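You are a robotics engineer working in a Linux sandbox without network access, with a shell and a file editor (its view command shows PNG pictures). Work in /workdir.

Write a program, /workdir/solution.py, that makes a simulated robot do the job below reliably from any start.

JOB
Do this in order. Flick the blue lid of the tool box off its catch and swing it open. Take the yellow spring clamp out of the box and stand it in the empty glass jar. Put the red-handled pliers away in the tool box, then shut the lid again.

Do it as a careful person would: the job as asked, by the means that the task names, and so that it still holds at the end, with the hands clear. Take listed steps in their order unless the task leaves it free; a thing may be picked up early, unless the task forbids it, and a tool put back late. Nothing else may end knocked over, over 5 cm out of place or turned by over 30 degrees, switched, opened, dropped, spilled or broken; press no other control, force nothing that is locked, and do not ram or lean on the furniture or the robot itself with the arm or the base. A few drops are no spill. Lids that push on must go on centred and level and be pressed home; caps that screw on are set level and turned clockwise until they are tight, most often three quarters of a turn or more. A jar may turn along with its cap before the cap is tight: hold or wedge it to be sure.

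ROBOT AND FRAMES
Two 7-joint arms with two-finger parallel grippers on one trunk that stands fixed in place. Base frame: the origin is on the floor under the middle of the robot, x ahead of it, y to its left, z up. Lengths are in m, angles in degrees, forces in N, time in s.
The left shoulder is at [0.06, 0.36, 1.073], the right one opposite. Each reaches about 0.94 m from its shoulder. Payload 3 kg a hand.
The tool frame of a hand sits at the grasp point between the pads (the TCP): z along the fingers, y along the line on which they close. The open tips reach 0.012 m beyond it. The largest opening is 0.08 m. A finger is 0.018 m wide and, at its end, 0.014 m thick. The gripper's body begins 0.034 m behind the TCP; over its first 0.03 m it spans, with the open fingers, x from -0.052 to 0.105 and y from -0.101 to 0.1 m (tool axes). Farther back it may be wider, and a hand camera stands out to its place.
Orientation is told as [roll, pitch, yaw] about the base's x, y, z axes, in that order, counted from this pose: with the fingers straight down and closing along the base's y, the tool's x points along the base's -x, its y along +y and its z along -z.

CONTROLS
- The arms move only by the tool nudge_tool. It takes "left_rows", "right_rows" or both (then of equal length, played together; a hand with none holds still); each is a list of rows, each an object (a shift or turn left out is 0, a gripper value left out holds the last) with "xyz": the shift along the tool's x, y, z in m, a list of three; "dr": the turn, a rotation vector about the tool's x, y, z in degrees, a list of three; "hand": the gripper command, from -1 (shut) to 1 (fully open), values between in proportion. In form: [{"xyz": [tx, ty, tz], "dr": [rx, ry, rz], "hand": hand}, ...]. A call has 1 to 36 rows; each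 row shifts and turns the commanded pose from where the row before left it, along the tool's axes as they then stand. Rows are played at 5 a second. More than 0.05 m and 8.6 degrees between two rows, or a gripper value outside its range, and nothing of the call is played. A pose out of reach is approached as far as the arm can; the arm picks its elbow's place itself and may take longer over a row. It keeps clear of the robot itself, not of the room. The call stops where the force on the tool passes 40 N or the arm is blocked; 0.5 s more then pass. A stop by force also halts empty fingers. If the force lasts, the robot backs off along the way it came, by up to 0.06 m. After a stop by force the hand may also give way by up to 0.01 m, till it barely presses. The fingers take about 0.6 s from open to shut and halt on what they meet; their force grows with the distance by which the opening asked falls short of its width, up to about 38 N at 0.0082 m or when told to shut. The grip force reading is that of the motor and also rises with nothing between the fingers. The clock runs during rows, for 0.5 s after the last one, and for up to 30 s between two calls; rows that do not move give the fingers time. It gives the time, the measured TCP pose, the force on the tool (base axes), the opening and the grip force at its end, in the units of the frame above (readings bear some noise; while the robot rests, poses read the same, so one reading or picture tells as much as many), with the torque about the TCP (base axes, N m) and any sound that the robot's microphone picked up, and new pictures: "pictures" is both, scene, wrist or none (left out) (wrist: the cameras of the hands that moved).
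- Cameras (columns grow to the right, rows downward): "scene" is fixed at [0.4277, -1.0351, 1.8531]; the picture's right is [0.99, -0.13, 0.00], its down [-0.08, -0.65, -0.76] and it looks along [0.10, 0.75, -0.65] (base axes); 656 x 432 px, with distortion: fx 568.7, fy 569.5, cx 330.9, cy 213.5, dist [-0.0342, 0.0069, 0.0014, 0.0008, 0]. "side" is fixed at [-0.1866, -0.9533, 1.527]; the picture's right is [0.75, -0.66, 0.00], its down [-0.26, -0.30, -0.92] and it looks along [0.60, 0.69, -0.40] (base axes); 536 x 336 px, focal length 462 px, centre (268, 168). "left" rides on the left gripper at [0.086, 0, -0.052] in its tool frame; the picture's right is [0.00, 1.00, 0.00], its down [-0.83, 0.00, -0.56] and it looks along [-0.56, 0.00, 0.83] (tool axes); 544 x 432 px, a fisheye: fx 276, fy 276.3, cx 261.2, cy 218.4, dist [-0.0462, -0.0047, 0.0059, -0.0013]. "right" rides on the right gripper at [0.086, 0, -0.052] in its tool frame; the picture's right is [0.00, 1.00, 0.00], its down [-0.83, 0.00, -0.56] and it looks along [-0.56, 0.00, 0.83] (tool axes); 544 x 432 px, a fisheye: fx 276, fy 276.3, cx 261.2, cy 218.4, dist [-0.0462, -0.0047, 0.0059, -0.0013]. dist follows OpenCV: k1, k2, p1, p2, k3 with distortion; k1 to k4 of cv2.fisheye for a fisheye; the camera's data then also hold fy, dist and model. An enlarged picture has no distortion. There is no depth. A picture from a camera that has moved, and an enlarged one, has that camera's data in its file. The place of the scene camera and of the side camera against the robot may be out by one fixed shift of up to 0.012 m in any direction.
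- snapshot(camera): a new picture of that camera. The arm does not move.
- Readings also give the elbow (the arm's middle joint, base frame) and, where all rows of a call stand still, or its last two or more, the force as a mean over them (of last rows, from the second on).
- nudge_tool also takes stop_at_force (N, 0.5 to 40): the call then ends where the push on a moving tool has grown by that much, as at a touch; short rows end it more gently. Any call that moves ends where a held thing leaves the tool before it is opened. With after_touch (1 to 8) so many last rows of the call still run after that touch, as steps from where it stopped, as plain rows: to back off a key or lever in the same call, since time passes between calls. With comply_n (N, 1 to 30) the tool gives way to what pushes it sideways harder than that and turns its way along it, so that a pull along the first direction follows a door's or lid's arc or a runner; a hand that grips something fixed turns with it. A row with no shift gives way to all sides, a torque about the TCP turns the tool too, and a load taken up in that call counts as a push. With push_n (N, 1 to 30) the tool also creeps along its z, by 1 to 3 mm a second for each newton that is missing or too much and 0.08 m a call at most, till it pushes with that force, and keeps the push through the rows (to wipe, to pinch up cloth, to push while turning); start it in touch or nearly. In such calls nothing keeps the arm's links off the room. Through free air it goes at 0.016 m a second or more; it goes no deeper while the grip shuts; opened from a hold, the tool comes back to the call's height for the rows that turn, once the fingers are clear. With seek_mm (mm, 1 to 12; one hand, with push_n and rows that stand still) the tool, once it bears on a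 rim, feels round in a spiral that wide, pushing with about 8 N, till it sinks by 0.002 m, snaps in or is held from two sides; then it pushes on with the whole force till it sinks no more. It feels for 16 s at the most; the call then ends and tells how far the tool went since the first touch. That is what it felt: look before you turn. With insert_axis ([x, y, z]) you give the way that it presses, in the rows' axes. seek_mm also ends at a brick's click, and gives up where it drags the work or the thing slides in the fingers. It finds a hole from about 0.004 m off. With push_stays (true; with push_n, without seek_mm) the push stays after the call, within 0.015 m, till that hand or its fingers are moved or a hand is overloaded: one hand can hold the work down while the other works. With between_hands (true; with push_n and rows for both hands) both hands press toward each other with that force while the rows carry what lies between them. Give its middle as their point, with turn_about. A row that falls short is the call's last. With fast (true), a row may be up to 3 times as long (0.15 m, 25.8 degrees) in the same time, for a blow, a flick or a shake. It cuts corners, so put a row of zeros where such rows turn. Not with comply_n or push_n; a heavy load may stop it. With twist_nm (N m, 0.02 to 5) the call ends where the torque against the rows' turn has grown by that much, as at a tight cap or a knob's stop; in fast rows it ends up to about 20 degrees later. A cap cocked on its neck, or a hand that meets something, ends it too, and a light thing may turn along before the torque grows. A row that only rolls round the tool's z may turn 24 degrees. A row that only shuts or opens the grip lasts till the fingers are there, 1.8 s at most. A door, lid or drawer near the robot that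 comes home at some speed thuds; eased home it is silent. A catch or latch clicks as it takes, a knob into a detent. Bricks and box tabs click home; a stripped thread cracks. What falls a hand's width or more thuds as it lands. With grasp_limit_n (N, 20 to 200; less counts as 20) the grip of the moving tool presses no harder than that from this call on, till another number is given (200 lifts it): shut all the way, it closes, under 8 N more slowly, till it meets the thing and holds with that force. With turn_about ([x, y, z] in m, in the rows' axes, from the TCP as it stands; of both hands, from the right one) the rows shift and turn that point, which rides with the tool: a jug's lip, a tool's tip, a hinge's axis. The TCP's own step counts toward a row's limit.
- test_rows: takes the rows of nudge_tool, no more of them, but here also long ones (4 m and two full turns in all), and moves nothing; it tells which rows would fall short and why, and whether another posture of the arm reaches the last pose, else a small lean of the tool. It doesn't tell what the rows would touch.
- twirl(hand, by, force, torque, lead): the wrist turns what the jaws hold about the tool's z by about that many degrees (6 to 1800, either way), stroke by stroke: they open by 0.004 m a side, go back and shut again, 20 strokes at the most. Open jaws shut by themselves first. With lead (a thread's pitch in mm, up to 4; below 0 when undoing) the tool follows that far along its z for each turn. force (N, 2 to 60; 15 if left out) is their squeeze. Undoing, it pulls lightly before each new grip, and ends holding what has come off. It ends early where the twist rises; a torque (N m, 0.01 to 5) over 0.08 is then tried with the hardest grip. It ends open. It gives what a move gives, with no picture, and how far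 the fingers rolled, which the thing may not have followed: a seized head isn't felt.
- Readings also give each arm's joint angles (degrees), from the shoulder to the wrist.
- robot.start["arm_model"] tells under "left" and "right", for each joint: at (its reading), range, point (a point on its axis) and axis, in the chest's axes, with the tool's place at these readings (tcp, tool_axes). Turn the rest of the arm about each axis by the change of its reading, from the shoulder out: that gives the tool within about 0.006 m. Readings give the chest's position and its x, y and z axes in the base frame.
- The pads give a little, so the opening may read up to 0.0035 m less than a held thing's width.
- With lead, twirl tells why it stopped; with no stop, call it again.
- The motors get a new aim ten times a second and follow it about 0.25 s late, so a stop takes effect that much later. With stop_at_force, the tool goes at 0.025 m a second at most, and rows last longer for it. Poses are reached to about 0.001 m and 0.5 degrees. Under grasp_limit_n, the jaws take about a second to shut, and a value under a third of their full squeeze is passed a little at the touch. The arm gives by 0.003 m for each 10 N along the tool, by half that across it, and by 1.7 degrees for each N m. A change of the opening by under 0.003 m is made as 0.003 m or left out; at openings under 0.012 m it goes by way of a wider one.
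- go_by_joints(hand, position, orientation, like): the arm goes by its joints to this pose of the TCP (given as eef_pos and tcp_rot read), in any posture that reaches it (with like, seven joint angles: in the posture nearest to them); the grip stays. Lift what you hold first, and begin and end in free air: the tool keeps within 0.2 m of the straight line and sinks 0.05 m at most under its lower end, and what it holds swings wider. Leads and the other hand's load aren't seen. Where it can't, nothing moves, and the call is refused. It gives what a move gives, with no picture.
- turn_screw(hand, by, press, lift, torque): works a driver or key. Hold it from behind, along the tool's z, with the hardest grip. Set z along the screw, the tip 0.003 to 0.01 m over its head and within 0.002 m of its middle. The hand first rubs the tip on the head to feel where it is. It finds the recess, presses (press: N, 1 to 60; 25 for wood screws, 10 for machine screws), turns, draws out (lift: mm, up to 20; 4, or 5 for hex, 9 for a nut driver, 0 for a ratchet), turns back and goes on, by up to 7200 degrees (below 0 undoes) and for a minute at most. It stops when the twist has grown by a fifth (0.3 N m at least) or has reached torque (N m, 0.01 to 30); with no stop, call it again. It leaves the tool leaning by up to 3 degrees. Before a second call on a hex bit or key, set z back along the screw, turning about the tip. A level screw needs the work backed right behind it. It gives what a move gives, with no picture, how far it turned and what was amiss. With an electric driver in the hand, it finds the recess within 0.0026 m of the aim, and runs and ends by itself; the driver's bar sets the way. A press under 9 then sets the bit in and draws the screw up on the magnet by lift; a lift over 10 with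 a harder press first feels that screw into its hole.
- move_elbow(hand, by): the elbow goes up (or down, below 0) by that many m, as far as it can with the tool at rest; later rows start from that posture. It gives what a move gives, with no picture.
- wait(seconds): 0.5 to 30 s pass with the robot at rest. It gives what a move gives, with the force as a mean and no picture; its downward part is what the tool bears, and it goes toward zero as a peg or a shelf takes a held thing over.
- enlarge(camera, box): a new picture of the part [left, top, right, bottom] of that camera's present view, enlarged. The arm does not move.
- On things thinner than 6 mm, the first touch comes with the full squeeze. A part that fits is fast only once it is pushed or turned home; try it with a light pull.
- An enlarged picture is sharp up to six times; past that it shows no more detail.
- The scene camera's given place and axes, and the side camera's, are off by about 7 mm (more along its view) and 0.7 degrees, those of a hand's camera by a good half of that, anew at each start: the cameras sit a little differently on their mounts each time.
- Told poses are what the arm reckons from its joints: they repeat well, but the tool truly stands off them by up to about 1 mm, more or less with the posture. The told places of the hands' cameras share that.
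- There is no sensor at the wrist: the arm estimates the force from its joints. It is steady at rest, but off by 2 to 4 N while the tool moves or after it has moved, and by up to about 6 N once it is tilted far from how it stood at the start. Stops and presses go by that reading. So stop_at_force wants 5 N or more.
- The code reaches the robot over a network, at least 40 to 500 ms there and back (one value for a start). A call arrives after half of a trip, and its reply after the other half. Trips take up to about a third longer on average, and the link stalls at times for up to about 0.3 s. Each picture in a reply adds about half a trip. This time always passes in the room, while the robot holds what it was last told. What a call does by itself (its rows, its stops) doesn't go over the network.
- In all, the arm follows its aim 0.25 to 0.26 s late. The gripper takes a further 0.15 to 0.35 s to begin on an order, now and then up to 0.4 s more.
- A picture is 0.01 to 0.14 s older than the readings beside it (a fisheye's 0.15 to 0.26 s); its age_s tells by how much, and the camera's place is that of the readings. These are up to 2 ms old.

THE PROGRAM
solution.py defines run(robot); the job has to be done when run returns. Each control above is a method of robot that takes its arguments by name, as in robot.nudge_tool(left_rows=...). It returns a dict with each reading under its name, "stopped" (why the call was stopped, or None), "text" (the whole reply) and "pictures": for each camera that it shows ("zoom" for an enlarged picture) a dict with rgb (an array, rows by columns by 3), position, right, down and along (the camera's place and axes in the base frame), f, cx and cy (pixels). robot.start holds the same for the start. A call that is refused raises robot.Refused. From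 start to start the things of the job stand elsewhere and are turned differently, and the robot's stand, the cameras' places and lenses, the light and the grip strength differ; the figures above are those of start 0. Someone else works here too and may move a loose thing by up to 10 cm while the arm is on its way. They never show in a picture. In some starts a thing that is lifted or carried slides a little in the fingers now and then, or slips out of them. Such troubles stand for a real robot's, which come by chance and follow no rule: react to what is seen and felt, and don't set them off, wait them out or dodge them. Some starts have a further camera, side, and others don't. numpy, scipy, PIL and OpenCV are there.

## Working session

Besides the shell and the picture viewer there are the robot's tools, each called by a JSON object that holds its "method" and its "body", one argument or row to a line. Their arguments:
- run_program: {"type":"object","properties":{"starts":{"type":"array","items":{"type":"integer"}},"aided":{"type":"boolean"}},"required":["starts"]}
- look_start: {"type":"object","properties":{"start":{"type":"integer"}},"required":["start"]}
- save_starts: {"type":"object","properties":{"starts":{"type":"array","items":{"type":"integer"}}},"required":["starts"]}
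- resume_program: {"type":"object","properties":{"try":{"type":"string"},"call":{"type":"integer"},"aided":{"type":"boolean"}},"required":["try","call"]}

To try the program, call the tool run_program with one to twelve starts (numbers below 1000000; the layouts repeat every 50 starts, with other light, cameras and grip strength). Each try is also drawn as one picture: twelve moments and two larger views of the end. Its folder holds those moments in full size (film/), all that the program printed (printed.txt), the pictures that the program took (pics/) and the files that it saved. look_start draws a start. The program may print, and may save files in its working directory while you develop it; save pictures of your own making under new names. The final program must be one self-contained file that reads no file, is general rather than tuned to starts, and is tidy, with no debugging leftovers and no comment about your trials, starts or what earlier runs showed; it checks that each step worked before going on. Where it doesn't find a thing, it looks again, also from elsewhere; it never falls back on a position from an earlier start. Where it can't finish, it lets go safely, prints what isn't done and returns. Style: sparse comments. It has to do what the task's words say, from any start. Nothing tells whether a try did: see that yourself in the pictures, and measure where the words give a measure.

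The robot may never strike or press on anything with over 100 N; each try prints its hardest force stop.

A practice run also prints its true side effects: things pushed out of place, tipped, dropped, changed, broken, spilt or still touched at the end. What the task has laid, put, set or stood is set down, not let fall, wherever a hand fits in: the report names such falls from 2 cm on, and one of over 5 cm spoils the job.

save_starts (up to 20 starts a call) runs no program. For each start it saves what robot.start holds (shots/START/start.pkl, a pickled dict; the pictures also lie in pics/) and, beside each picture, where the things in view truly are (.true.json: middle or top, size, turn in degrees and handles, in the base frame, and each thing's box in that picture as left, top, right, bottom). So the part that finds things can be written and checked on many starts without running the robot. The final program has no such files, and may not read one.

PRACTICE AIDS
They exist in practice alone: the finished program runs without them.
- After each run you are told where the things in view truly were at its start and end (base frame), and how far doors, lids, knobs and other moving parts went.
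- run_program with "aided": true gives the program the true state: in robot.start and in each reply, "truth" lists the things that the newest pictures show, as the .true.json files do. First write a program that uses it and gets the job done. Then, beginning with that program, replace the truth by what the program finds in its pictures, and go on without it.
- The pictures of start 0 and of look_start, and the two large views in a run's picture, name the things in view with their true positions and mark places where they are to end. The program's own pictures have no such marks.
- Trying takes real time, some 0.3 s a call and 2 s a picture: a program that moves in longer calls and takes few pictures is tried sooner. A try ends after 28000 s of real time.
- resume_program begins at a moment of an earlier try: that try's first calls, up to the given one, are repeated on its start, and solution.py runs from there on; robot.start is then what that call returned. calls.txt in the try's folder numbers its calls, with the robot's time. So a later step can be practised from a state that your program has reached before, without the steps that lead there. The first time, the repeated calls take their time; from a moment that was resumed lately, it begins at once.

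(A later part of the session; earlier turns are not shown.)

{"method": "run_program", "body": {
  "starts": [7046,7047,7048,7049,7000,7001,7002,7003,7004,7005,7006,7007]
}}

```text
start 7046: the program ran to its end; ended at 205 s after 110 calls; force stops 0; side effects: none; picture: runs/065_start7046/film.png
truly, at the start (base frame, m): tool box lid middle [0.679, 0.0, 0.987], turned to -0.0 degrees (shut 0.0, open 105.0); preserving jar middle [0.631, -0.475, 0.876], turned 20.0 degrees; pliers middle [0.613, 0.353, 0.828], turned 41.0 degrees; cheese safe right door middle [0.439, 0.57, 1.3], turned to 0.0 degrees (shut 0.0, open 95.0)
truly, at the end (base frame, m): tool box lid middle [0.679, -0.001, 0.987], turned to -0.0 degrees (shut 0.0, open 105.0); spring clamp middle [0.637, -0.495, 0.904], turned -76.0 degrees; preserving jar middle [0.631, -0.475, 0.876], turned 20.0 degrees; pliers middle [0.687, -0.008, 0.832], turned 41.0 degrees; cheese safe right door middle [0.439, 0.57, 1.3], turned to 0.0 degrees (shut 0.0, open 95.0)
truly, parts that move: tool box lid turns from 0 (shut) to 105 (open) degrees: -0 at the start, -0 to 104.1 on the way, -0 at the end; cheese safe right door turns from 0 (shut) to 95 (open) degrees: 0 at the start, 0 to 0 on the way, 0 at the end; cheese safe left door turns from 0 (shut) to 95 (open) degrees: 0 at the start, 0 to 0 on the way, 0 at the end; jam table spoon drawer slides from 0 (shut) to 352 (open) mm: 0 at the start, 0 to 0 on the way, 0 at the end; left hot plate heat dial turns from 210 (shut) to 0 (open) degrees: 210 at the start, 210 to 210 on the way, 210 at the end; jam table lid drawer slides from 0 (shut) to 352 (open) mm: 0 at the start, 0 to 0 on the way, 0 at the end; raisins tin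 lid turns from 0 (shut) to 105 (open) degrees: -0 at the start, -0 to -0 on the way, -0 at the end; vanilla tin lid turns from 0 (shut) to 105 (open) degrees: -0 at the start, -0 to -0 on the way, -0 at the end
Done.

start 7047: the program ran to its end; ended at 239 s after 121 calls; force stops 0; side effects: none; picture: runs/065_start7047/film.png
truly, at the start (base frame, m): tool box lid middle [0.679, 0.0, 0.987], turned to -0.0 degrees (shut 0.0, open 105.0); preserving jar middle [0.636, -0.385, 0.876], turned 108.0 degrees; pliers middle [0.629, 0.408, 0.828], turned 58.0 degrees; cheese safe right door middle [0.439, 0.57, 1.3], turned to 0.0 degrees (shut 0.0, open 95.0)
truly, at the end (base frame, m): tool box lid middle [0.681, -0.001, 0.987], turned to -0.0 degrees (shut 0.0, open 105.0); spring clamp middle [0.648, -0.405, 0.904], turned -68.0 degrees; preserving jar middle [0.637, -0.386, 0.876], turned 107.0 degrees; pliers middle [0.678, -0.006, 0.832], turned -42.0 degrees; tool box top [0.682, -0.001, 0.824], turned -90.0 degrees; cheese safe right door middle [0.439, 0.57, 1.3], turned to 0.0 degrees (shut 0.0, open 95.0); cheese safe left door middle [0.141, 0.57, 1.3], turned to 0.0 degrees (shut 0.0, open 95.0)
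truly, parts that move: tool box lid turns from 0 (shut) to 105 (open) degrees: -0 at the start, -0 to 105 on the way, -0 at the end; cheese safe right door turns from 0 (shut) to 95 (open) degrees: 0 at the start, 0 to 0 on the way, 0 at the end; slow cooker heat dial turns from 210 (shut) to 0 (open) degrees: 210 at the start, 210 to 210 on the way, 210 at the end; jam table spoon drawer slides from 0 (shut) to 352 (open) mm: 0 at the start, 0 to 0 on the way, 0 at the end; left hot plate heat dial turns from 210 (shut) to 0 (open) degrees: 210 at the start, 210 to 210 on the way, 210 at the end; jam table lid drawer slides from 0 (shut) to 352 (open) mm: 0 at the start, 0 to 0 on the way, 0 at the end; raisins tin lid turns from 0 (shut) to 105 (open) degrees: -0 at the start, -0 to -0 on the way, -0 at the end; vanilla tin lid turns from 0 (shut) to 105 (open) degrees: -0 at the start, -0 to -0 on the way, -0 at the end
Trying to put the pliers in the box: the fingers closed badly on the pliers.
Done.

start 7048: the program ran to its end; ended at 188 s after 95 calls; force stops 0; side effects: none; picture: runs/065_start7048/film.png
truly, at the start (base frame, m): tool box lid middle [0.679, 0.0, 0.987], turned to -0.0 degrees (shut 0.0, open 105.0); preserving jar middle [0.557, -0.341, 0.876], turned -29.0 degrees; pliers middle [0.631, 0.464, 0.828], turned -161.0 degrees; cheese safe right door middle [0.439, 0.57, 1.3], turned to 0.0 degrees (shut 0.0, open 95.0)
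truly, at the end (base frame, m): tool box lid middle [0.68, -0.001, 0.987], turned to -0.0 degrees (shut 0.0, open 105.0); spring clamp middle [0.572, -0.356, 0.905], turned -41.0 degrees; preserving jar middle [0.557, -0.342, 0.876], turned -28.0 degrees; pliers middle [0.68, 0.005, 0.832], turned -129.0 degrees; tool box top [0.681, -0.001, 0.824], turned -89.0 degrees; cheese safe right door middle [0.439, 0.57, 1.3], turned to 0.0 degrees (shut 0.0, open 95.0); wheel of hard cheese middle [0.26, 0.69, 1.096], turned -180.0 degrees; cheese safe left door middle [0.141, 0.57, 1.3], turned to 0.0 degrees (shut 0.0, open 95.0)
truly, parts that move: tool box lid turns from 0 (shut) to 105 (open) degrees: -0 at the start, -0 to 104.4 on the way, -0 at the end; cheese safe right door turns from 0 (shut) to 95 (open) degrees: 0 at the start, 0 to 0 on the way, 0 at the end; jam table spoon drawer slides from 0 (shut) to 352 (open) mm: 0 at the start, 0 to 0 on the way, 0 at the end; left hot plate heat dial turns from 210 (shut) to 0 (open) degrees: 210 at the start, 210 to 210 on the way, 210 at the end; jam table lid drawer slides from 0 (shut) to 352 (open) mm: 0 at the start, 0 to 0 on the way, 0 at the end; raisins tin lid turns from 0 (shut) to 105 (open) degrees: -0 at the start, -0 to -0 on the way, -0 at the end; vanilla tin lid turns from 0 (shut) to 105 (open) degrees: -0 at the start, -0 to -0 on the way, -0 at the end; poppy tin lid turns from 0 (shut) to 105 (open) degrees: -0 at the start, -0 to -0 on the way, -0 at the end
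Done.

start 7049: the program ran to its end; ended at 227 s after 121 calls; force stops 0; side effects: none; picture: runs/065_start7049/film.png
truly, at the start (base frame, m): tool box lid middle [0.679, 0.0, 0.987], turned to -0.0 degrees (shut 0.0, open 105.0); preserving jar middle [0.589, -0.289, 0.876], turned 164.0 degrees; pliers middle [0.651, 0.345, 0.828], turned 91.0 degrees; cheese safe right door middle [0.439, 0.57, 1.3], turned to 0.0 degrees (shut 0.0, open 95.0)
truly, at the end (base frame, m): tool box lid middle [0.68, -0.002, 0.987], turned to -0.0 degrees (shut 0.0, open 105.0); spring clamp middle [0.604, -0.305, 0.904], turned -40.0 degrees; preserving jar middle [0.59, -0.29, 0.876], turned 163.0 degrees; pliers middle [0.689, 0.002, 0.832], turned -41.0 degrees; cheese safe right door middle [0.439, 0.57, 1.3], turned to 0.0 degrees (shut 0.0, open 95.0); cheese safe left door middle [0.141, 0.57, 1.3], turned to 0.0 degrees (shut 0.0, open 95.0); wheel of hard cheese middle [0.26, 0.69, 1.096], turned -180.0 degrees
truly, parts that move: tool box lid turns from 0 (shut) to 105 (open) degrees: -0 at the start, -0 to 105 on the way, -0 at the end; cheese safe right door turns from 0 (shut) to 95 (open) degrees: 0 at the start, 0 to 0 on the way, 0 at the end; jam table spoon drawer slides from 0 (shut) to 352 (open) mm: 0 at the start, 0 to 0 on the way, 0 at the end; left hot plate heat dial turns from 210 (shut) to 0 (open) degrees: 210 at the start, 210 to 210 on the way, 210 at the end; jam table lid drawer slides from 0 (shut) to 352 (open) mm: 0 at the start, 0 to 0 on the way, 0 at the end; raisins tin lid turns from 0 (shut) to 105 (open) degrees: -0 at the start, -0 to -0 on the way, -0 at the end; vanilla tin lid turns from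 0 (shut) to 105 (open) degrees: -0 at the start, -0 to -0 on the way, -0 at the end; poppy tin lid turns from 0 (shut) to 105 (open) degrees: -0 at the start, -0 to -0 on the way, -0 at the end
Trying to put the pliers in the box: the pliers slipped out of the fingers.
Trying to put the pliers in the box: the pliers slipped out of the fingers.
Done.

start 7000: the program ran to its end; ended at 242 s after 118 calls; force stops 0; side effects: none; picture: runs/065_start7000/film.png
truly, at the start (base frame, m): tool box lid middle [0.679, 0.0, 0.987], turned to -0.0 degrees (shut 0.0, open 105.0); preserving jar middle [0.61, -0.373, 0.876], turned -143.0 degrees; pliers middle [0.56, 0.346, 0.828], turned 86.0 degrees; cheese safe right door middle [0.439, 0.57, 1.3], turned to 0.0 degrees (shut 0.0, open 95.0)
truly, at the end (base frame, m): tool box lid middle [0.68, 0.001, 0.987], turned to -0.0 degrees (shut 0.0, open 105.0); spring clamp middle [0.621, -0.393, 0.905], turned -68.0 degrees; preserving jar middle [0.611, -0.374, 0.876], turned -144.0 degrees; pliers middle [0.679, -0.001, 0.832], turned -42.0 degrees; cheese safe right door middle [0.439, 0.57, 1.3], turned to 0.0 degrees (shut 0.0, open 95.0); cheese safe left door middle [0.141, 0.57, 1.3], turned to 0.0 degrees (shut 0.0, open 95.0)
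truly, parts that move: tool box lid turns from 0 (shut) to 105 (open) degrees: -0 at the start, -0 to 104.4 on the way, -0 at the end; cheese safe right door turns from 0 (shut) to 95 (open) degrees: 0 at the start, 0 to 0 on the way, 0 at the end; cheese safe left door turns from 0 (shut) to 95 (open) degrees: 0 at the start, 0 to 0 on the way, 0 at the end; left hot plate heat dial turns from 210 (shut) to 0 (open) degrees: 210 at the start, 210 to 210 on the way, 210 at the end; raisins tin lid turns from 0 (shut) to 105 (open) degrees: -0 at the start, -0 to -0 on the way, -0 at the end; vanilla tin lid turns from 0 (shut) to 105 (open) degrees: -0 at the start, -0 to -0 on the way, -0 at the end; poppy tin lid turns from 0 (shut) to 105 (open) degrees: -0 at the start, -0 to -0 on the way, -0 at the end; sesame tin lid turns from 0 (shut) to 105 (open) degrees: -0 at the start, -0 to -0 on the way, -0 at the end
Trying to put the pliers in the box: the fingers closed badly on the pliers.
Done.

start 7001: the program ran to its end; ended at 195 s after 94 calls; force stops 0; side effects: none; picture: runs/065_start7001/film.png
truly, at the start (base frame, m): tool box lid middle [0.679, 0.05, 0.987], turned to -0.0 degrees (shut 0.0, open 105.0); preserving jar middle [0.55, -0.363, 0.876], turned 92.0 degrees; pliers middle [0.589, 0.416, 0.828], turned -60.0 degrees; cheese safe right door middle [0.439, 0.62, 1.3], turned to 0.0 degrees (shut 0.0, open 95.0)
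truly, at the end (base frame, m): tool box lid middle [0.681, 0.048, 0.987], turned to -0.0 degrees (shut 0.0, open 105.0); spring clamp middle [0.567, -0.378, 0.904], turned -39.0 degrees; preserving jar middle [0.551, -0.363, 0.876], turned 90.0 degrees; pliers middle [0.676, 0.045, 0.832], turned -41.0 degrees; cheese safe right door middle [0.439, 0.62, 1.3], turned to 0.0 degrees (shut 0.0, open 95.0); cheese safe left door middle [0.141, 0.62, 1.3], turned to 0.0 degrees (shut 0.0, open 95.0)
truly, parts that move: tool box lid turns from 0 (shut) to 105 (open) degrees: -0 at the start, -0 to 105 on the way, -0 at the end; cheese safe right door turns from 0 (shut) to 95 (open) degrees: 0 at the start, 0 to 0 on the way, 0 at the end; slow cooker heat dial turns from 210 (shut) to 0 (open) degrees: 210 at the start, 210 to 210 on the way, 210 at the end; jam table spoon drawer slides from 0 (shut) to 352 (open) mm: 0 at the start, 0 to 0 on the way, 0 at the end; left hot plate heat dial turns from 210 (shut) to 0 (open) degrees: 210 at the start, 210 to 210 on the way, 210 at the end; jam table lid drawer slides from 0 (shut) to 352 (open) mm: 0 at the start, 0 to 0 on the way, 0 at the end; raisins tin lid turns from 0 (shut) to 105 (open) degrees: -0 at the start, -0 to -0 on the way, -0 at the end; vanilla tin lid turns from 0 (shut) to 105 (open) degrees: -0 at the start, -0 to -0 on the way, -0 at the end
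Done.

start 7002: the program ran to its end; ended at 236 s after 122 calls; force stops 0; side effects: none; picture: runs/065_start7002/film.png
truly, at the start (base frame, m): tool box lid middle [0.679, 0.0, 0.987], turned to -0.0 degrees (shut 0.0, open 105.0); preserving jar middle [0.652, -0.477, 0.876], turned 179.0 degrees; pliers middle [0.611, 0.284, 0.828], turned 169.0 degrees; cheese safe right door middle [0.439, 0.57, 1.3], turned to 0.0 degrees (shut 0.0, open 95.0)
truly, at the end (base frame, m): tool box lid middle [0.679, 0.0, 0.987], turned to -0.0 degrees (shut 0.0, open 105.0); spring clamp middle [0.664, -0.495, 0.904], turned -54.0 degrees; preserving jar middle [0.652, -0.477, 0.876], turned 179.0 degrees; pliers middle [0.689, 0.003, 0.832], turned 138.0 degrees; cheese safe right door middle [0.439, 0.57, 1.3], turned to 0.0 degrees (shut 0.0, open 95.0); cheese safe left door middle [0.141, 0.57, 1.3], turned to 0.0 degrees (shut 0.0, open 95.0); wheel of hard cheese middle [0.26, 0.69, 1.096], turned -180.0 degrees
truly, parts that move: tool box lid turns from 0 (shut) to 105 (open) degrees: -0 at the start, -0 to 105 on the way, -0 at the end; cheese safe right door turns from 0 (shut) to 95 (open) degrees: 0 at the start, 0 to 0 on the way, 0 at the end; jam table spoon drawer slides from 0 (shut) to 352 (open) mm: 0 at the start, 0 to 0 on the way, 0 at the end; left hot plate heat dial turns from 210 (shut) to 0 (open) degrees: 210 at the start, 210 to 210 on the way, 210 at the end; jam table lid drawer slides from 0 (shut) to 352 (open) mm: 0 at the start, 0 to 0 on the way, 0 at the end; raisins tin lid turns from 0 (shut) to 105 (open) degrees: -0 at the start, -0 to -0 on the way, -0 at the end; vanilla tin lid turns from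 0 (shut) to 105 (open) degrees: -0 at the start, -0 to -0 on the way, -0 at the end; poppy tin lid turns from 0 (shut) to 105 (open) degrees: -0 at the start, -0 to -0 on the way, -0 at the end
Trying to stand the clamp in the jar: the fingers closed badly on the clamp.
Done.

start 7003: the program ran to its end; ended at 240 s after 124 calls; force stops 0; side effects: none; picture: runs/065_start7003/film.png
truly, at the start (base frame, m): tool box lid middle [0.729, 0.0, 0.987], turned to -0.0 degrees (shut 0.0, open 105.0); preserving jar middle [0.68, -0.39, 0.876], turned -93.0 degrees; pliers middle [0.677, 0.483, 0.828], turned -141.0 degrees; cheese safe right door middle [0.489, 0.57, 1.3], turned to 0.0 degrees (shut 0.0, open 95.0); cheese safe left door middle [0.191, 0.57, 1.3], turned to 0.0 degrees (shut 0.0, open 95.0)
truly, at the end (base frame, m): tool box lid middle [0.729, -0.001, 0.987], turned to -0.0 degrees (shut 0.0, open 105.0); spring clamp middle [0.691, -0.409, 0.904], turned -51.0 degrees; preserving jar middle [0.68, -0.391, 0.876], turned -93.0 degrees; pliers middle [0.733, -0.009, 0.832], turned 41.0 degrees; tool box top [0.73, -0.001, 0.824], turned -91.0 degrees; cheese safe right door middle [0.489, 0.57, 1.3], turned to 0.0 degrees (shut 0.0, open 95.0); cheese safe left door middle [0.191, 0.57, 1.3], turned to 0.0 degrees (shut 0.0, open 95.0)
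truly, parts that move: tool box lid turns from 0 (shut) to 105 (open) degrees: -0 at the start, -0 to 105 on the way, -0 at the end; cheese safe right door turns from 0 (shut) to 95 (open) degrees: 0 at the start, 0 to 0 on the way, 0 at the end; cheese safe left door turns from 0 (shut) to 95 (open) degrees: 0 at the start, 0 to 0 on the way, 0 at the end; jam table spoon drawer slides from 0 (shut) to 352 (open) mm: 0 at the start, 0 to 0 on the way, 0 at the end; left hot plate heat dial turns from 210 (shut) to 0 (open) degrees: 210 at the start, 210 to 210 on the way, 210 at the end; jam table lid drawer slides from 0 (shut) to 352 (open) mm: 0 at the start, 0 to 0 on the way, 0 at the end; raisins tin lid turns from 0 (shut) to 105 (open) degrees: -0 at the start, -0 to -0 on the way, -0 at the end; vanilla tin lid turns from 0 (shut) to 105 (open) degrees: -0 at the start, -0 to -0 on the way, -0 at the end
Trying to put the pliers in the box: the fingers closed badly on the pliers.
Done.

start 7004: the program ran to its end; ended at 228 s after 104 calls; force stops 0; side effects: none; picture: runs/065_start7004/film.png
truly, at the start (base frame, m): tool box lid middle [0.679, 0.05, 0.987], turned to -0.0 degrees (shut 0.0, open 105.0); preserving jar middle [0.61, -0.459, 0.876], turned 109.0 degrees; pliers middle [0.588, 0.486, 0.828], turned -171.0 degrees; cheese safe right door middle [0.439, 0.62, 1.3], turned to 0.0 degrees (shut 0.0, open 95.0)
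truly, at the end (base frame, m): tool box lid middle [0.679, 0.051, 0.987], turned to -0.0 degrees (shut 0.0, open 105.0); spring clamp middle [0.616, -0.481, 0.904], turned -70.0 degrees; preserving jar middle [0.61, -0.461, 0.876], turned 109.0 degrees; pliers middle [0.688, 0.054, 0.832], turned 132.0 degrees; cheese safe right door middle [0.439, 0.62, 1.3], turned to 0.0 degrees (shut 0.0, open 95.0); cheese safe left door middle [0.141, 0.62, 1.3], turned to 0.0 degrees (shut 0.0, open 95.0)
truly, parts that move: tool box lid turns from 0 (shut) to 105 (open) degrees: -0 at the start, -0 to 105 on the way, -0 at the end; cheese safe right door turns from 0 (shut) to 95 (open) degrees: 0 at the start, 0 to 0 on the way, 0 at the end; cheese safe left door turns from 0 (shut) to 95 (open) degrees: 0 at the start, 0 to 0 on the way, 0 at the end; jam table spoon drawer slides from 0 (shut) to 352 (open) mm: 0 at the start, 0 to 0 on the way, 0 at the end; left hot plate heat dial turns from 210 (shut) to 0 (open) degrees: 210 at the start, 210 to 210 on the way, 210 at the end; jam table lid drawer slides from 0 (shut) to 352 (open) mm: 0 at the start, 0 to 0 on the way, 0 at the end; raisins tin lid turns from 0 (shut) to 105 (open) degrees: -0 at the start, -0 to -0 on the way, -0 at the end; vanilla tin lid turns from 0 (shut) to 105 (open) degrees: -0 at the start, -0 to -0 on the way, -0 at the end
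Done.

start 7005: the program ran to its end; ended at 195 s after 103 calls; force stops 0; side effects: none; picture: runs/065_start7005/film.png
truly, at the start (base frame, m): tool box lid middle [0.629, 0.0, 0.987], turned to -0.0 degrees (shut 0.0, open 105.0); preserving jar middle [0.504, -0.366, 0.876], turned 27.0 degrees; pliers middle [0.541, 0.461, 0.828], turned 50.0 degrees; cheese safe right door middle [0.389, 0.57, 1.3], turned to 0.0 degrees (shut 0.0, open 95.0)
truly, at the end (base frame, m): tool box lid middle [0.629, -0.001, 0.987], turned to -0.0 degrees (shut 0.0, open 105.0); spring clamp middle [0.525, -0.377, 0.904], turned -18.0 degrees; preserving jar middle [0.506, -0.369, 0.876], turned 30.0 degrees; pliers middle [0.638, -0.007, 0.832], turned -35.0 degrees; cheese safe right door middle [0.389, 0.57, 1.3], turned to 0.0 degrees (shut 0.0, open 95.0); cheese safe left door middle [0.091, 0.57, 1.3], turned to 0.0 degrees (shut 0.0, open 95.0)
truly, parts that move: tool box lid turns from 0 (shut) to 105 (open) degrees: -0 at the start, -0 to 105 on the way, -0 at the end; cheese safe right door turns from 0 (shut) to 95 (open) degrees: 0 at the start, 0 to 0 on the way, 0 at the end; cheese safe left door turns from 0 (shut) to 95 (open) degrees: 0 at the start, 0 to 0 on the way, 0 at the end; jam table spoon drawer slides from 0 (shut) to 352 (open) mm: 0 at the start, 0 to 0 on the way, 0 at the end; left hot plate heat dial turns from 210 (shut) to 0 (open) degrees: 210 at the start, 210 to 210 on the way, 210 at the end; raisins tin lid turns from 0 (shut) to 105 (open) degrees: -0 at the start, -0 to -0 on the way, -0 at the end; vanilla tin lid turns from 0 (shut) to 105 (open) degrees: -0 at the start, -0 to -0 on the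 way, -0 at the end; poppy tin lid turns from 0 (shut) to 105 (open) degrees: -0 at the start, -0 to -0 on the way, -0 at the end
Done.

start 7006: the program ran to its end; ended at 269 s after 122 calls; force stops 0; side effects: none; picture: runs/065_start7006/film.png
truly, at the start (base frame, m): tool box lid middle [0.629, 0.0, 0.987], turned to -0.0 degrees (shut 0.0, open 105.0); preserving jar middle [0.589, -0.378, 0.876], turned -124.0 degrees; pliers middle [0.612, 0.407, 0.828], turned -72.0 degrees; cheese safe right door middle [0.389, 0.57, 1.3], turned to 0.0 degrees (shut 0.0, open 95.0)
truly, at the end (base frame, m): tool box lid middle [0.63, -0.001, 0.987], turned to -0.0 degrees (shut 0.0, open 105.0); spring clamp middle [0.602, -0.397, 0.904], turned -56.0 degrees; preserving jar middle [0.59, -0.379, 0.876], turned -123.0 degrees; pliers middle [0.62, -0.004, 0.832], turned -47.0 degrees; cheese safe right door middle [0.389, 0.57, 1.3], turned to 0.0 degrees (shut 0.0, open 95.0); cheese safe left door middle [0.091, 0.57, 1.3], turned to 0.0 degrees (shut 0.0, open 95.0)
truly, parts that move: tool box lid turns from 0 (shut) to 105 (open) degrees: -0 at the start, -0 to 104.2 on the way, -0 at the end; cheese safe right door turns from 0 (shut) to 95 (open) degrees: 0 at the start, 0 to 0 on the way, 0 at the end; cheese safe left door turns from 0 (shut) to 95 (open) degrees: 0 at the start, 0 to 0 on the way, 0 at the end; jam table spoon drawer slides from 0 (shut) to 352 (open) mm: 0 at the start, 0 to 0 on the way, 0 at the end; left hot plate heat dial turns from 210 (shut) to 0 (open) degrees: 210 at the start, 210 to 210 on the way, 210 at the end; jam table lid drawer slides from 0 (shut) to 352 (open) mm: 0 at the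 start, 0 to 0 on the way, 0 at the end; raisins tin lid turns from 0 (shut) to 105 (open) degrees: -0 at the start, -0 to -0 on the way, -0 at the end; vanilla tin lid turns from 0 (shut) to 105 (open) degrees: -0 at the start, -0 to -0 on the way, -0 at the end
Trying to put the pliers in the box: the fingers closed badly on the pliers.
Trying to put the pliers in the box: the fingers closed badly on the pliers.
Done.

start 7007: the program ran to its end; ended at 196 s after 100 calls; force stops 0; side effects: none; picture: runs/065_start7007/film.png
truly, at the start (base frame, m): tool box lid middle [0.679, 0.0, 0.987], turned to -0.0 degrees (shut 0.0, open 105.0); preserving jar middle [0.587, -0.512, 0.876], turned -56.0 degrees; pliers middle [0.654, 0.312, 0.828], turned 49.0 degrees; cheese safe right door middle [0.439, 0.57, 1.3], turned to 0.0 degrees (shut 0.0, open 95.0)
truly, at the end (base frame, m): tool box lid middle [0.68, -0.002, 0.987], turned to -0.0 degrees (shut 0.0, open 105.0); spring clamp middle [0.597, -0.531, 0.904], turned -68.0 degrees; preserving jar middle [0.586, -0.513, 0.876], turned -55.0 degrees; pliers middle [0.684, -0.01, 0.832], turned 42.0 degrees; tool box top [0.681, -0.002, 0.824], turned -90.0 degrees; cheese safe right door middle [0.439, 0.57, 1.3], turned to 0.0 degrees (shut 0.0, open 95.0); cheese safe left door middle [0.141, 0.57, 1.3], turned to 0.0 degrees (shut 0.0, open 95.0)
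truly, parts that move: tool box lid turns from 0 (shut) to 105 (open) degrees: -0 at the start, -0 to 105 on the way, -0 at the end; cheese safe right door turns from 0 (shut) to 95 (open) degrees: 0 at the start, 0 to 0 on the way, 0 at the end; cheese safe left door turns from 0 (shut) to 95 (open) degrees: 0 at the start, 0 to 0 on the way, 0 at the end; left hot plate heat dial turns from 210 (shut) to 0 (open) degrees: 210 at the start, 210 to 210 on the way, 210 at the end; raisins tin lid turns from 0 (shut) to 105 (open) degrees: -0 at the start, -0 to -0 on the way, -0 at the end; vanilla tin lid turns from 0 (shut) to 105 (open) degrees: -0 at the start, -0 to -0 on the way, -0 at the end; poppy tin lid turns from 0 (shut) to 105 (open) degrees: -0 at the start, -0 to -0 on the way, -0 at the end; slow cooker heat dial turns from 210 (shut) to 0 (open) degrees: 210 at the start, 210 to 210 on the way, 210 at the end
Done.
```

{"method": "run_program", "body": {
  "starts": [7008,7009,7010,7011,7012,7013,7014,7015,7016,7017,7018,7019]
}}

```text
start 7008: the program ran to its end; ended at 196 s after 98 calls; force stops 0; side effects: none; picture: runs/066_start7008/film.png
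truly, at the start (base frame, m): tool box lid middle [0.629, 0.0, 0.987], turned to -0.0 degrees (shut 0.0, open 105.0); preserving jar middle [0.538, -0.312, 0.876], turned 31.0 degrees; pliers middle [0.523, 0.486, 0.828], turned 121.0 degrees; cheese safe right door middle [0.389, 0.57, 1.3], turned to 0.0 degrees (shut 0.0, open 95.0)
truly, at the end (base frame, m): tool box lid middle [0.628, 0.0, 0.987], turned to -0.0 degrees (shut 0.0, open 105.0); spring clamp middle [0.553, -0.324, 0.905], turned -45.0 degrees; preserving jar middle [0.535, -0.312, 0.876], turned 30.0 degrees; pliers middle [0.646, -0.011, 0.832], turned 34.0 degrees; tool box top [0.629, 0.0, 0.824], turned -90.0 degrees; cheese safe right door middle [0.389, 0.57, 1.3], turned to 0.0 degrees (shut 0.0, open 95.0); wheel of hard cheese middle [0.21, 0.69, 1.096], turned 180.0 degrees; 500 g brass weight middle [0.73, 0.452, 0.847], turned -90.0 degrees; 200 g brass weight middle [0.73, 0.514, 0.84], turned -90.0 degrees
truly, parts that move: tool box lid turns from 0 (shut) to 105 (open) degrees: -0 at the start, -0 to 104.9 on the way, -0 at the end; cheese safe right door turns from 0 (shut) to 95 (open) degrees: 0 at the start, 0 to 0 on the way, 0 at the end; slow cooker heat dial turns from 210 (shut) to 0 (open) degrees: 210 at the start, 210 to 210 on the way, 210 at the end; left hot plate heat dial turns from 210 (shut) to 0 (open) degrees: 210 at the start, 210 to 210 on the way, 210 at the end; raisins tin lid turns from 0 (shut) to 105 (open) degrees: -0 at the start, -0 to -0 on the way, -0 at the end; vanilla tin lid turns from 0 (shut) to 105 (open) degrees: -0 at the start, -0 to -0 on the way, -0 at the end; poppy tin lid turns from 0 (shut) to 105 (open) degrees: -0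 at the start, -0 to -0 on the way, -0 at the end; cheese safe left door turns from 0 (shut) to 95 (open) degrees: 0 at the start, 0 to 0 on the way, 0 at the end
Done.

start 7009: the program ran to its end; ended at 210 s after 114 calls; force stops 0; side effects: none; picture: runs/066_start7009/film.png
truly, at the start (base frame, m): tool box lid middle [0.679, 0.0, 0.987], turned to -0.0 degrees (shut 0.0, open 105.0); preserving jar middle [0.553, -0.3, 0.876], turned -25.0 degrees; pliers middle [0.601, 0.373, 0.828], turned 102.0 degrees; cheese safe right door middle [0.439, 0.57, 1.3], turned to 0.0 degrees (shut 0.0, open 95.0)
truly, at the end (base frame, m): tool box lid middle [0.678, -0.001, 0.987], turned to -0.0 degrees (shut 0.0, open 105.0); spring clamp middle [0.565, -0.321, 0.904], turned -86.0 degrees; preserving jar middle [0.551, -0.306, 0.876], turned -21.0 degrees; pliers middle [0.684, -0.008, 0.832], turned 43.0 degrees; cheese safe right door middle [0.439, 0.57, 1.3], turned to 0.0 degrees (shut 0.0, open 95.0)
truly, parts that move: tool box lid turns from 0 (shut) to 105 (open) degrees: -0 at the start, -0 to 105 on the way, -0 at the end; cheese safe right door turns from 0 (shut) to 95 (open) degrees: 0 at the start, 0 to 0 on the way, 0 at the end; cheese safe left door turns from 0 (shut) to 95 (open) degrees: 0 at the start, 0 to 0 on the way, 0 at the end; slow cooker heat dial turns from 210 (shut) to 0 (open) degrees: 210 at the start, 210 to 210 on the way, 210 at the end; jam table spoon drawer slides from 0 (shut) to 352 (open) mm: 0 at the start, 0 to 0 on the way, 0 at the end; left hot plate heat dial turns from 210 (shut) to 0 (open) degrees: 210 at the start, 210 to 210 on the way, 210 at the end; jam table lid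 drawer slides from 0 (shut) to 352 (open) mm: 0 at the start, 0 to 0 on the way, 0 at the end; raisins tin lid turns from 0 (shut) to 105 (open) degrees: -0 at the start, -0 to -0 on the way, -0 at the end
Done.

start 7010: the program ran to its end; ended at 196 s after 100 calls; force stops 0; side effects: none; picture: runs/066_start7010/film.png
truly, at the start (base frame, m): tool box lid middle [0.629, 0.0, 0.987], turned to -0.0 degrees (shut 0.0, open 105.0); preserving jar middle [0.512, -0.416, 0.876], turned -97.0 degrees; pliers middle [0.605, 0.286, 0.828], turned 20.0 degrees; cheese safe right door middle [0.389, 0.57, 1.3], turned to 0.0 degrees (shut 0.0, open 95.0)
truly, at the end (base frame, m): tool box lid middle [0.63, 0.002, 0.987], turned to -0.0 degrees (shut 0.0, open 105.0); spring clamp middle [0.525, -0.434, 0.905], turned -46.0 degrees; preserving jar middle [0.51, -0.419, 0.876], turned -96.0 degrees; pliers middle [0.628, -0.001, 0.832], turned -33.0 degrees; cheese safe right door middle [0.389, 0.57, 1.3], turned to 0.0 degrees (shut 0.0, open 95.0); cheese safe left door middle [0.091, 0.57, 1.3], turned to 0.0 degrees (shut 0.0, open 95.0)
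truly, parts that move: tool box lid turns from 0 (shut) to 105 (open) degrees: -0 at the start, -0 to 105 on the way, -0 at the end; cheese safe right door turns from 0 (shut) to 95 (open) degrees: 0 at the start, 0 to 0 on the way, 0 at the end; slow cooker heat dial turns from 210 (shut) to 0 (open) degrees: 210 at the start, 210 to 210 on the way, 210 at the end; left hot plate heat dial turns from 210 (shut) to 0 (open) degrees: 210 at the start, 210 to 210 on the way, 210 at the end; cinnamon tin lid turns from 0 (shut) to 105 (open) degrees: -0 at the start, -0 to -0 on the way, -0 at the end; sesame tin lid turns from 0 (shut) to 105 (open) degrees: -0 at the start, -0 to -0 on the way, -0 at the end; right hot plate heat dial turns from 210 (shut) to 0 (open) degrees: 210 at the start, 210 to 210 on the way, 210 at the end; cheese safe left door turns from 0 (shut) to 95 (open) degrees: 0 at the start, 0 to 0 on the way, 0 at the end
Done.

start 7011: the program ran to its end; ended at 270 s after 126 calls; force stops 0; side effects: none; picture: runs/066_start7011/film.png
truly, at the start (base frame, m): tool box lid middle [0.679, 0.0, 0.987], turned to -0.0 degrees (shut 0.0, open 105.0); preserving jar middle [0.56, -0.515, 0.876], turned -161.0 degrees; pliers middle [0.553, 0.397, 0.828], turned -94.0 degrees; cheese safe right door middle [0.439, 0.57, 1.3], turned to 0.0 degrees (shut 0.0, open 95.0)
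truly, at the end (base frame, m): tool box lid middle [0.678, -0.004, 0.987], turned to -0.0 degrees (shut 0.0, open 105.0); spring clamp middle [0.565, -0.538, 0.904], turned -66.0 degrees; preserving jar middle [0.56, -0.517, 0.876], turned -161.0 degrees; pliers middle [0.674, -0.004, 0.832], turned -42.0 degrees; cheese safe right door middle [0.439, 0.57, 1.3], turned to 0.0 degrees (shut 0.0, open 95.0); cheese safe left door middle [0.141, 0.57, 1.3], turned to 0.0 degrees (shut 0.0, open 95.0); wheel of hard cheese middle [0.26, 0.69, 1.096], turned -180.0 degrees
truly, parts that move: tool box lid turns from 0 (shut) to 105 (open) degrees: -0 at the start, -0 to 105 on the way, -0 at the end; cheese safe right door turns from 0 (shut) to 95 (open) degrees: 0 at the start, 0 to 0 on the way, 0 at the end; slow cooker heat dial turns from 210 (shut) to 0 (open) degrees: 210 at the start, 210 to 210 on the way, 210 at the end; jam table spoon drawer slides from 0 (shut) to 352 (open) mm: 0 at the start, 0 to 0 on the way, 0 at the end; left hot plate heat dial turns from 210 (shut) to 0 (open) degrees: 210 at the start, 210 to 210 on the way, 210 at the end; jam table lid drawer slides from 0 (shut) to 352 (open) mm: 0 at the start, 0 to 0 on the way, 0 at the end; raisins tin lid turns from 0 (shut) to 105 (open) degrees: -0 at the start, -0 to -0 on the way, -0 at the end; vanilla tin lid turns from 0 (shut) to 105 (open) degrees: -0 at the start, -0 to -0 on the way, -0 at the end
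Trying to put the pliers in the box: the fingers closed badly on the pliers.
Done.

start 7012: the program ran to its end; ended at 292 s after 119 calls; force stops 0; side effects: none; picture: runs/066_start7012/film.png
truly, at the start (base frame, m): tool box lid middle [0.679, 0.0, 0.987], turned to -0.0 degrees (shut 0.0, open 105.0); preserving jar middle [0.609, -0.402, 0.876], turned -17.0 degrees; pliers middle [0.65, 0.268, 0.828], turned -173.0 degrees; cheese safe right door middle [0.439, 0.57, 1.3], turned to 0.0 degrees (shut 0.0, open 95.0)
truly, at the end (base frame, m): tool box lid middle [0.68, -0.001, 0.987], turned to -0.0 degrees (shut 0.0, open 105.0); spring clamp middle [0.622, -0.42, 0.905], turned -84.0 degrees; preserving jar middle [0.608, -0.405, 0.876], turned -22.0 degrees; pliers middle [0.68, 0.008, 0.832], turned -137.0 degrees; tool box top [0.681, -0.001, 0.824], turned -89.0 degrees; cheese safe right door middle [0.439, 0.57, 1.3], turned to 0.0 degrees (shut 0.0, open 95.0); cheese safe left door middle [0.141, 0.57, 1.3], turned to 0.0 degrees (shut 0.0, open 95.0)
truly, parts that move: tool box lid turns from 0 (shut) to 105 (open) degrees: -0 at the start, -0 to 105 on the way, -0 at the end; cheese safe right door turns from 0 (shut) to 95 (open) degrees: 0 at the start, 0 to 0 on the way, 0 at the end; slow cooker heat dial turns from 210 (shut) to 0 (open) degrees: 210 at the start, 210 to 210 on the way, 210 at the end; jam table spoon drawer slides from 0 (shut) to 352 (open) mm: 0 at the start, 0 to 0 on the way, 0 at the end; left hot plate heat dial turns from 210 (shut) to 0 (open) degrees: 210 at the start, 210 to 210 on the way, 210 at the end; jam table lid drawer slides from 0 (shut) to 352 (open) mm: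 0 at the start, 0 to 0 on the way, 0 at the end; cheese safe left door turns from 0 (shut) to 95 (open) degrees: 0 at the start, 0 to 0 on the way, 0 at the end; raisins tin lid turns from 0 (shut) to 105 (open) degrees: -0 at the start, -0 to -0 on the way, -0 at the end
Trying to put the pliers in the box: the pliers slipped out of the fingers.
Done.

start 7013: the program ran to its end; ended at 318 s after 147 calls; force stops 0; side effects: none; picture: runs/066_start7013/film.png
truly, at the start (base frame, m): tool box lid middle [0.679, 0.0, 0.987], turned to -0.0 degrees (shut 0.0, open 105.0); preserving jar middle [0.65, -0.498, 0.876], turned 87.0 degrees; pliers middle [0.572, 0.462, 0.828], turned -86.0 degrees; cheese safe right door middle [0.439, 0.57, 1.3], turned to 0.0 degrees (shut 0.0, open 95.0)
truly, at the end (base frame, m): tool box lid middle [0.68, -0.001, 0.987], turned to -0.0 degrees (shut 0.0, open 105.0); spring clamp middle [0.659, -0.516, 0.904], turned -57.0 degrees; preserving jar middle [0.649, -0.498, 0.876], turned 87.0 degrees; pliers middle [0.673, 0.007, 0.832], turned -145.0 degrees; tool box top [0.681, 0.0, 0.824], turned -90.0 degrees; cheese safe right door middle [0.439, 0.57, 1.3], turned to 0.0 degrees (shut 0.0, open 95.0); cheese safe left door middle [0.141, 0.57, 1.3], turned to 0.0 degrees (shut 0.0, open 95.0); wheel of hard cheese middle [0.26, 0.69, 1.096], turned 180.0 degrees
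truly, parts that move: tool box lid turns from 0 (shut) to 105 (open) degrees: -0 at the start, -0 to 105 on the way, -0 at the end; cheese safe right door turns from 0 (shut) to 95 (open) degrees: 0 at the start, 0 to 0 on the way, 0 at the end; cheese safe left door turns from 0 (shut) to 95 (open) degrees: 0 at the start, 0 to 0 on the way, 0 at the end; jam table spoon drawer slides from 0 (shut) to 352 (open) mm: 0 at the start, 0 to 0 on the way, 0 at the end; left hot plate heat dial turns from 210 (shut) to 0 (open) degrees: 210 at the start, 210 to 210 on the way, 210 at the end; raisins tin lid turns from 0 (shut) to 105 (open) degrees: -0 at the start, -0 to -0 on the way, -0 at the end; vanilla tin lid turns from 0 (shut) to 105 (open) degrees: -0 at the start, -0 to -0 on the way, -0 at the end; poppy tin lid turns from 0 (shut) to 105 (open) degrees: -0 at the start, -0 to -0 on the way, -0 at the end
Trying to put the pliers in the box: the fingers closed badly on the pliers.
Trying to put the pliers in the box: the pliers slipped out of the fingers.
Done.

start 7014: the program ran to its end; ended at 238 s after 115 calls; force stops 0; side effects: none; picture: runs/066_start7014/film.png
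truly, at the start (base frame, m): tool box lid middle [0.629, 0.0, 0.987], turned to -0.0 degrees (shut 0.0, open 105.0); preserving jar middle [0.569, -0.436, 0.876], turned 176.0 degrees; pliers middle [0.618, 0.355, 0.828], turned -27.0 degrees; cheese safe right door middle [0.389, 0.57, 1.3], turned to 0.0 degrees (shut 0.0, open 95.0); cinnamon tin middle [1.04, 0.238, 1.357], turned -93.0 degrees
truly, at the end (base frame, m): tool box lid middle [0.631, 0.002, 0.987], turned to -0.0 degrees (shut 0.0, open 105.0); spring clamp middle [0.579, -0.455, 0.904], turned -56.0 degrees; preserving jar middle [0.569, -0.437, 0.876], turned 176.0 degrees; pliers middle [0.638, -0.008, 0.832], turned 42.0 degrees; tool box top [0.632, 0.002, 0.824], turned -90.0 degrees; cheese safe right door middle [0.389, 0.57, 1.3], turned to 0.0 degrees (shut 0.0, open 95.0); cheese safe left door middle [0.091, 0.57, 1.3], turned to 0.0 degrees (shut 0.0, open 95.0)
truly, parts that move: tool box lid turns from 0 (shut) to 105 (open) degrees: -0 at the start, -0 to 105 on the way, -0 at the end; cheese safe right door turns from 0 (shut) to 95 (open) degrees: 0 at the start, 0 to 0 on the way, 0 at the end; jam table spoon drawer slides from 0 (shut) to 352 (open) mm: 0 at the start, 0 to 0 on the way, 0 at the end; left hot plate heat dial turns from 210 (shut) to 0 (open) degrees: 210 at the start, 210 to 210 on the way, 210 at the end; jam table lid drawer slides from 0 (shut) to 352 (open) mm: 0 at the start, 0 to 0 on the way, 0 at the end; raisins tin lid turns from 0 (shut) to 105 (open) degrees: -0 at the start, -0 to -0 on the way, -0 at the end; vanilla tin lid turns from 0 (shut) to 105 (open) degrees: -0 at the start, -0 to -0 on the way, -0 at the end; poppy tin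 lid turns from 0 (shut) to 105 (open) degrees: -0 at the start, -0 to -0 on the way, -0 at the end
Trying to put the pliers in the box: the fingers closed badly on the pliers.
Done.

start 7015: the program ran to its end; ended at 200 s after 105 calls; force stops 0; side effects: none; picture: runs/066_start7015/film.png
truly, at the start (base frame, m): tool box lid middle [0.679, 0.0, 0.987], turned to -0.0 degrees (shut 0.0, open 105.0); preserving jar middle [0.639, -0.367, 0.876], turned 96.0 degrees; pliers middle [0.55, 0.444, 0.828], turned -111.0 degrees; cheese safe right door middle [0.439, 0.57, 1.3], turned to 0.0 degrees (shut 0.0, open 95.0)
truly, at the end (base frame, m): tool box lid middle [0.679, 0.0, 0.987], turned to -0.0 degrees (shut 0.0, open 105.0); spring clamp middle [0.652, -0.381, 0.904], turned -29.0 degrees; preserving jar middle [0.637, -0.367, 0.876], turned 94.0 degrees; pliers middle [0.694, 0.0, 0.832], turned 138.0 degrees; cheese safe right door middle [0.439, 0.57, 1.3], turned to 0.0 degrees (shut 0.0, open 95.0); cheese safe left door middle [0.141, 0.57, 1.3], turned to 0.0 degrees (shut 0.0, open 95.0)
truly, parts that move: tool box lid turns from 0 (shut) to 105 (open) degrees: -0 at the start, -0 to 105 on the way, -0 at the end; cheese safe right door turns from 0 (shut) to 95 (open) degrees: 0 at the start, 0 to 0 on the way, 0 at the end; cheese safe left door turns from 0 (shut) to 95 (open) degrees: 0 at the start, 0 to 0 on the way, 0 at the end; left hot plate heat dial turns from 210 (shut) to 0 (open) degrees: 210 at the start, 210 to 210 on the way, 210 at the end; raisins tin lid turns from 0 (shut) to 105 (open) degrees: -0 at the start, -0 to -0 on the way, -0 at the end; vanilla tin lid turns from 0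 (shut) to 105 (open) degrees: -0 at the start, -0 to -0 on the way, -0 at the end; poppy tin lid turns from 0 (shut) to 105 (open) degrees: -0 at the start, -0 to -0 on the way, -0 at the end; slow cooker heat dial turns from 210 (shut) to 0 (open) degrees: 210 at the start, 210 to 210 on the way, 210 at the end
Done.

start 7016: the program ran to its end; ended at 207 s after 97 calls; force stops 0; side effects: none; picture: runs/066_start7016/film.png
truly, at the start (base frame, m): tool box lid middle [0.679, 0.0, 0.987], turned to -0.0 degrees (shut 0.0, open 105.0); preserving jar middle [0.624, -0.536, 0.876], turned -126.0 degrees; pliers middle [0.576, 0.408, 0.828], turned 89.0 degrees; cheese safe right door middle [0.439, 0.57, 1.3], turned to 0.0 degrees (shut 0.0, open 95.0)
truly, at the end (base frame, m): tool box lid middle [0.679, -0.001, 0.987], turned to -0.0 degrees (shut 0.0, open 105.0); spring clamp middle [0.633, -0.554, 0.904], turned -65.0 degrees; preserving jar middle [0.623, -0.535, 0.876], turned -125.0 degrees; pliers middle [0.687, -0.007, 0.832], turned 42.0 degrees; tool box top [0.68, -0.001, 0.824], turned -90.0 degrees; cheese safe right door middle [0.439, 0.57, 1.3], turned to 0.0 degrees (shut 0.0, open 95.0)
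truly, parts that move: tool box lid turns from 0 (shut) to 105 (open) degrees: -0 at the start, -0 to 105 on the way, -0 at the end; cheese safe right door turns from 0 (shut) to 95 (open) degrees: 0 at the start, 0 to 0 on the way, 0 at the end; cheese safe left door turns from 0 (shut) to 95 (open) degrees: 0 at the start, 0 to 0 on the way, 0 at the end; jam table spoon drawer slides from 0 (shut) to 352 (open) mm: 0 at the start, 0 to 0 on the way, 0 at the end; left hot plate heat dial turns from 210 (shut) to 0 (open) degrees: 210 at the start, 210 to 210 on the way, 210 at the end; jam table lid drawer slides from 0 (shut) to 352 (open) mm: 0 at the start, 0 to 0 on the way, 0 at the end; raisins tin lid turns from 0 (shut) to 105 (open) degrees: -0 at the start, -0 to -0 on the way, -0 at the end; vanilla tin lid turns from 0 (shut) to 105 (open) degrees: -0 at the start, -0 to -0 on the way, -0 at the end
Done.

start 7017: the program ran to its end; ended at 213 s after 96 calls; force stops 0; side effects: none; picture: runs/066_start7017/film.png
truly, at the start (base frame, m): tool box lid middle [0.679, 0.0, 0.987], turned to -0.0 degrees (shut 0.0, open 105.0); preserving jar middle [0.557, -0.28, 0.876], turned -76.0 degrees; pliers middle [0.649, 0.424, 0.828], turned 42.0 degrees; cheese safe right door middle [0.439, 0.57, 1.3], turned to 0.0 degrees (shut 0.0, open 95.0)
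truly, at the end (base frame, m): tool box lid middle [0.681, -0.002, 0.987], turned to -0.0 degrees (shut 0.0, open 105.0); spring clamp middle [0.572, -0.295, 0.905], turned -33.0 degrees; preserving jar middle [0.557, -0.281, 0.876], turned -76.0 degrees; pliers middle [0.69, -0.01, 0.832], turned 43.0 degrees; tool box top [0.682, -0.002, 0.824], turned -89.0 degrees; cheese safe right door middle [0.439, 0.57, 1.3], turned to 0.0 degrees (shut 0.0, open 95.0); wheel of hard cheese middle [0.26, 0.69, 1.096], turned -180.0 degrees; cheese safe left door middle [0.141, 0.57, 1.3], turned to 0.0 degrees (shut 0.0, open 95.0)
truly, parts that move: tool box lid turns from 0 (shut) to 105 (open) degrees: -0 at the start, -0 to 104.4 on the way, -0 at the end; cheese safe right door turns from 0 (shut) to 95 (open) degrees: 0 at the start, 0 to 0 on the way, 0 at the end; jam table spoon drawer slides from 0 (shut) to 352 (open) mm: 0 at the start, 0 to 0 on the way, 0 at the end; left hot plate heat dial turns from 210 (shut) to 0 (open) degrees: 210 at the start, 210 to 210 on the way, 210 at the end; raisins tin lid turns from 0 (shut) to 105 (open) degrees: -0 at the start, -0 to -0 on the way, -0 at the end; vanilla tin lid turns from 0 (shut) to 105 (open) degrees: -0 at the start, -0 to -0 on the way, -0 at the end; poppy tin lid turns from 0 (shut) to 105 (open) degrees: -0 at the start, -0 to -0 on the way, -0 at the end; cheese safe left door turns from 0 (shut) to 95 (open) degrees: 0 at the start, 0 to 0 on the way, 0 at the end
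Done.

start 7018: the program ran to its end; ended at 334 s after 159 calls; force stops 0; side effects: none; picture: runs/066_start7018/film.png
truly, at the start (base frame, m): tool box lid middle [0.629, 0.0, 0.987], turned to -0.0 degrees (shut 0.0, open 105.0); preserving jar middle [0.614, -0.291, 0.876], turned 82.0 degrees; pliers middle [0.584, 0.522, 0.828], turned -146.0 degrees; cheese safe right door middle [0.389, 0.57, 1.3], turned to 0.0 degrees (shut 0.0, open 95.0)
truly, at the end (base frame, m): tool box lid middle [0.631, 0.0, 0.987], turned to -0.0 degrees (shut 0.0, open 105.0); spring clamp middle [0.628, -0.306, 0.904], turned -26.0 degrees; preserving jar middle [0.614, -0.291, 0.876], turned 82.0 degrees; pliers middle [0.635, 0.004, 0.832], turned 138.0 degrees; cheese safe right door middle [0.389, 0.57, 1.3], turned to 0.0 degrees (shut 0.0, open 95.0); cheese safe left door middle [0.091, 0.57, 1.3], turned to 0.0 degrees (shut 0.0, open 95.0)
truly, parts that move: tool box lid turns from 0 (shut) to 105 (open) degrees: -0 at the start, -0 to 105 on the way, -0 at the end; cheese safe right door turns from 0 (shut) to 95 (open) degrees: 0 at the start, 0 to 0 on the way, 0 at the end; cheese safe left door turns from 0 (shut) to 95 (open) degrees: 0 at the start, 0 to 0 on the way, 0 at the end; jam table spoon drawer slides from 0 (shut) to 352 (open) mm: 0 at the start, 0 to 0 on the way, 0 at the end; left hot plate heat dial turns from 210 (shut) to 0 (open) degrees: 210 at the start, 210 to 210 on the way, 210 at the end; jam table lid drawer slides from 0 (shut) to 352 (open) mm: 0 at the start, 0 to 0 on the way, 0 at the end; raisins tin lid turns from 0 (shut) to 105 (open) degrees: -0 at the start, -0 to -0 on the way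, -0 at the end; vanilla tin lid turns from 0 (shut) to 105 (open) degrees: -0 at the start, -0 to -0 on the way, -0 at the end
Trying to put the pliers in the box: the pliers slipped out of the fingers.
Trying to put the pliers in the box: the pliers slipped out of the fingers.
Trying to put the pliers in the box: the pliers slipped out of the fingers.
Done.

start 7019: the program ran to its end; ended at 287 s after 139 calls; force stops 0; side effects: none; picture: runs/066_start7019/film.png
truly, at the start (base frame, m): tool box lid middle [0.729, 0.0, 0.987], turned to -0.0 degrees (shut 0.0, open 105.0); preserving jar middle [0.627, -0.386, 0.876], turned 107.0 degrees; pliers middle [0.702, 0.262, 0.828], turned 1.0 degrees; cheese safe right door middle [0.489, 0.57, 1.3], turned to 0.0 degrees (shut 0.0, open 95.0)
truly, at the end (base frame, m): tool box lid middle [0.731, 0.002, 0.987], turned to -0.0 degrees (shut 0.0, open 105.0); spring clamp middle [0.64, -0.404, 0.904], turned -56.0 degrees; preserving jar middle [0.628, -0.387, 0.876], turned 105.0 degrees; pliers middle [0.752, 0.001, 0.832], turned 35.0 degrees; tool box top [0.732, 0.002, 0.824], turned -89.0 degrees; cheese safe left door middle [0.191, 0.57, 1.3], turned to 0.0 degrees (shut 0.0, open 95.0); cheese safe right door middle [0.489, 0.57, 1.3], turned to 0.0 degrees (shut 0.0, open 95.0)
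truly, parts that move: tool box lid turns from 0 (shut) to 105 (open) degrees: -0 at the start, -0 to 105 on the way, -0 at the end; cheese safe right door turns from 0 (shut) to 95 (open) degrees: 0 at the start, 0 to 0 on the way, 0 at the end; slow cooker heat dial turns from 210 (shut) to 0 (open) degrees: 210 at the start, 210 to 210 on the way, 210 at the end; jam table spoon drawer slides from 0 (shut) to 352 (open) mm: 0 at the start, 0 to 0 on the way, 0 at the end; left hot plate heat dial turns from 210 (shut) to 0 (open) degrees: 210 at the start, 210 to 210 on the way, 210 at the end; jam table lid drawer slides from 0 (shut) to 352 (open) mm: 0 at the start, 0 to 0 on the way, 0 at the end; raisins tin lid turns from 0 (shut) to 105 (open) degrees: -0 at the start, -0 to -0 on the way, -0 at the end; vanilla tin lid turns from 0 (shut) to 105 (open) degrees: -0 at the start, -0 to -0 on the way, -0 at the end
Trying to put the pliers in the box: the fingers closed badly on the pliers.
Done.
```

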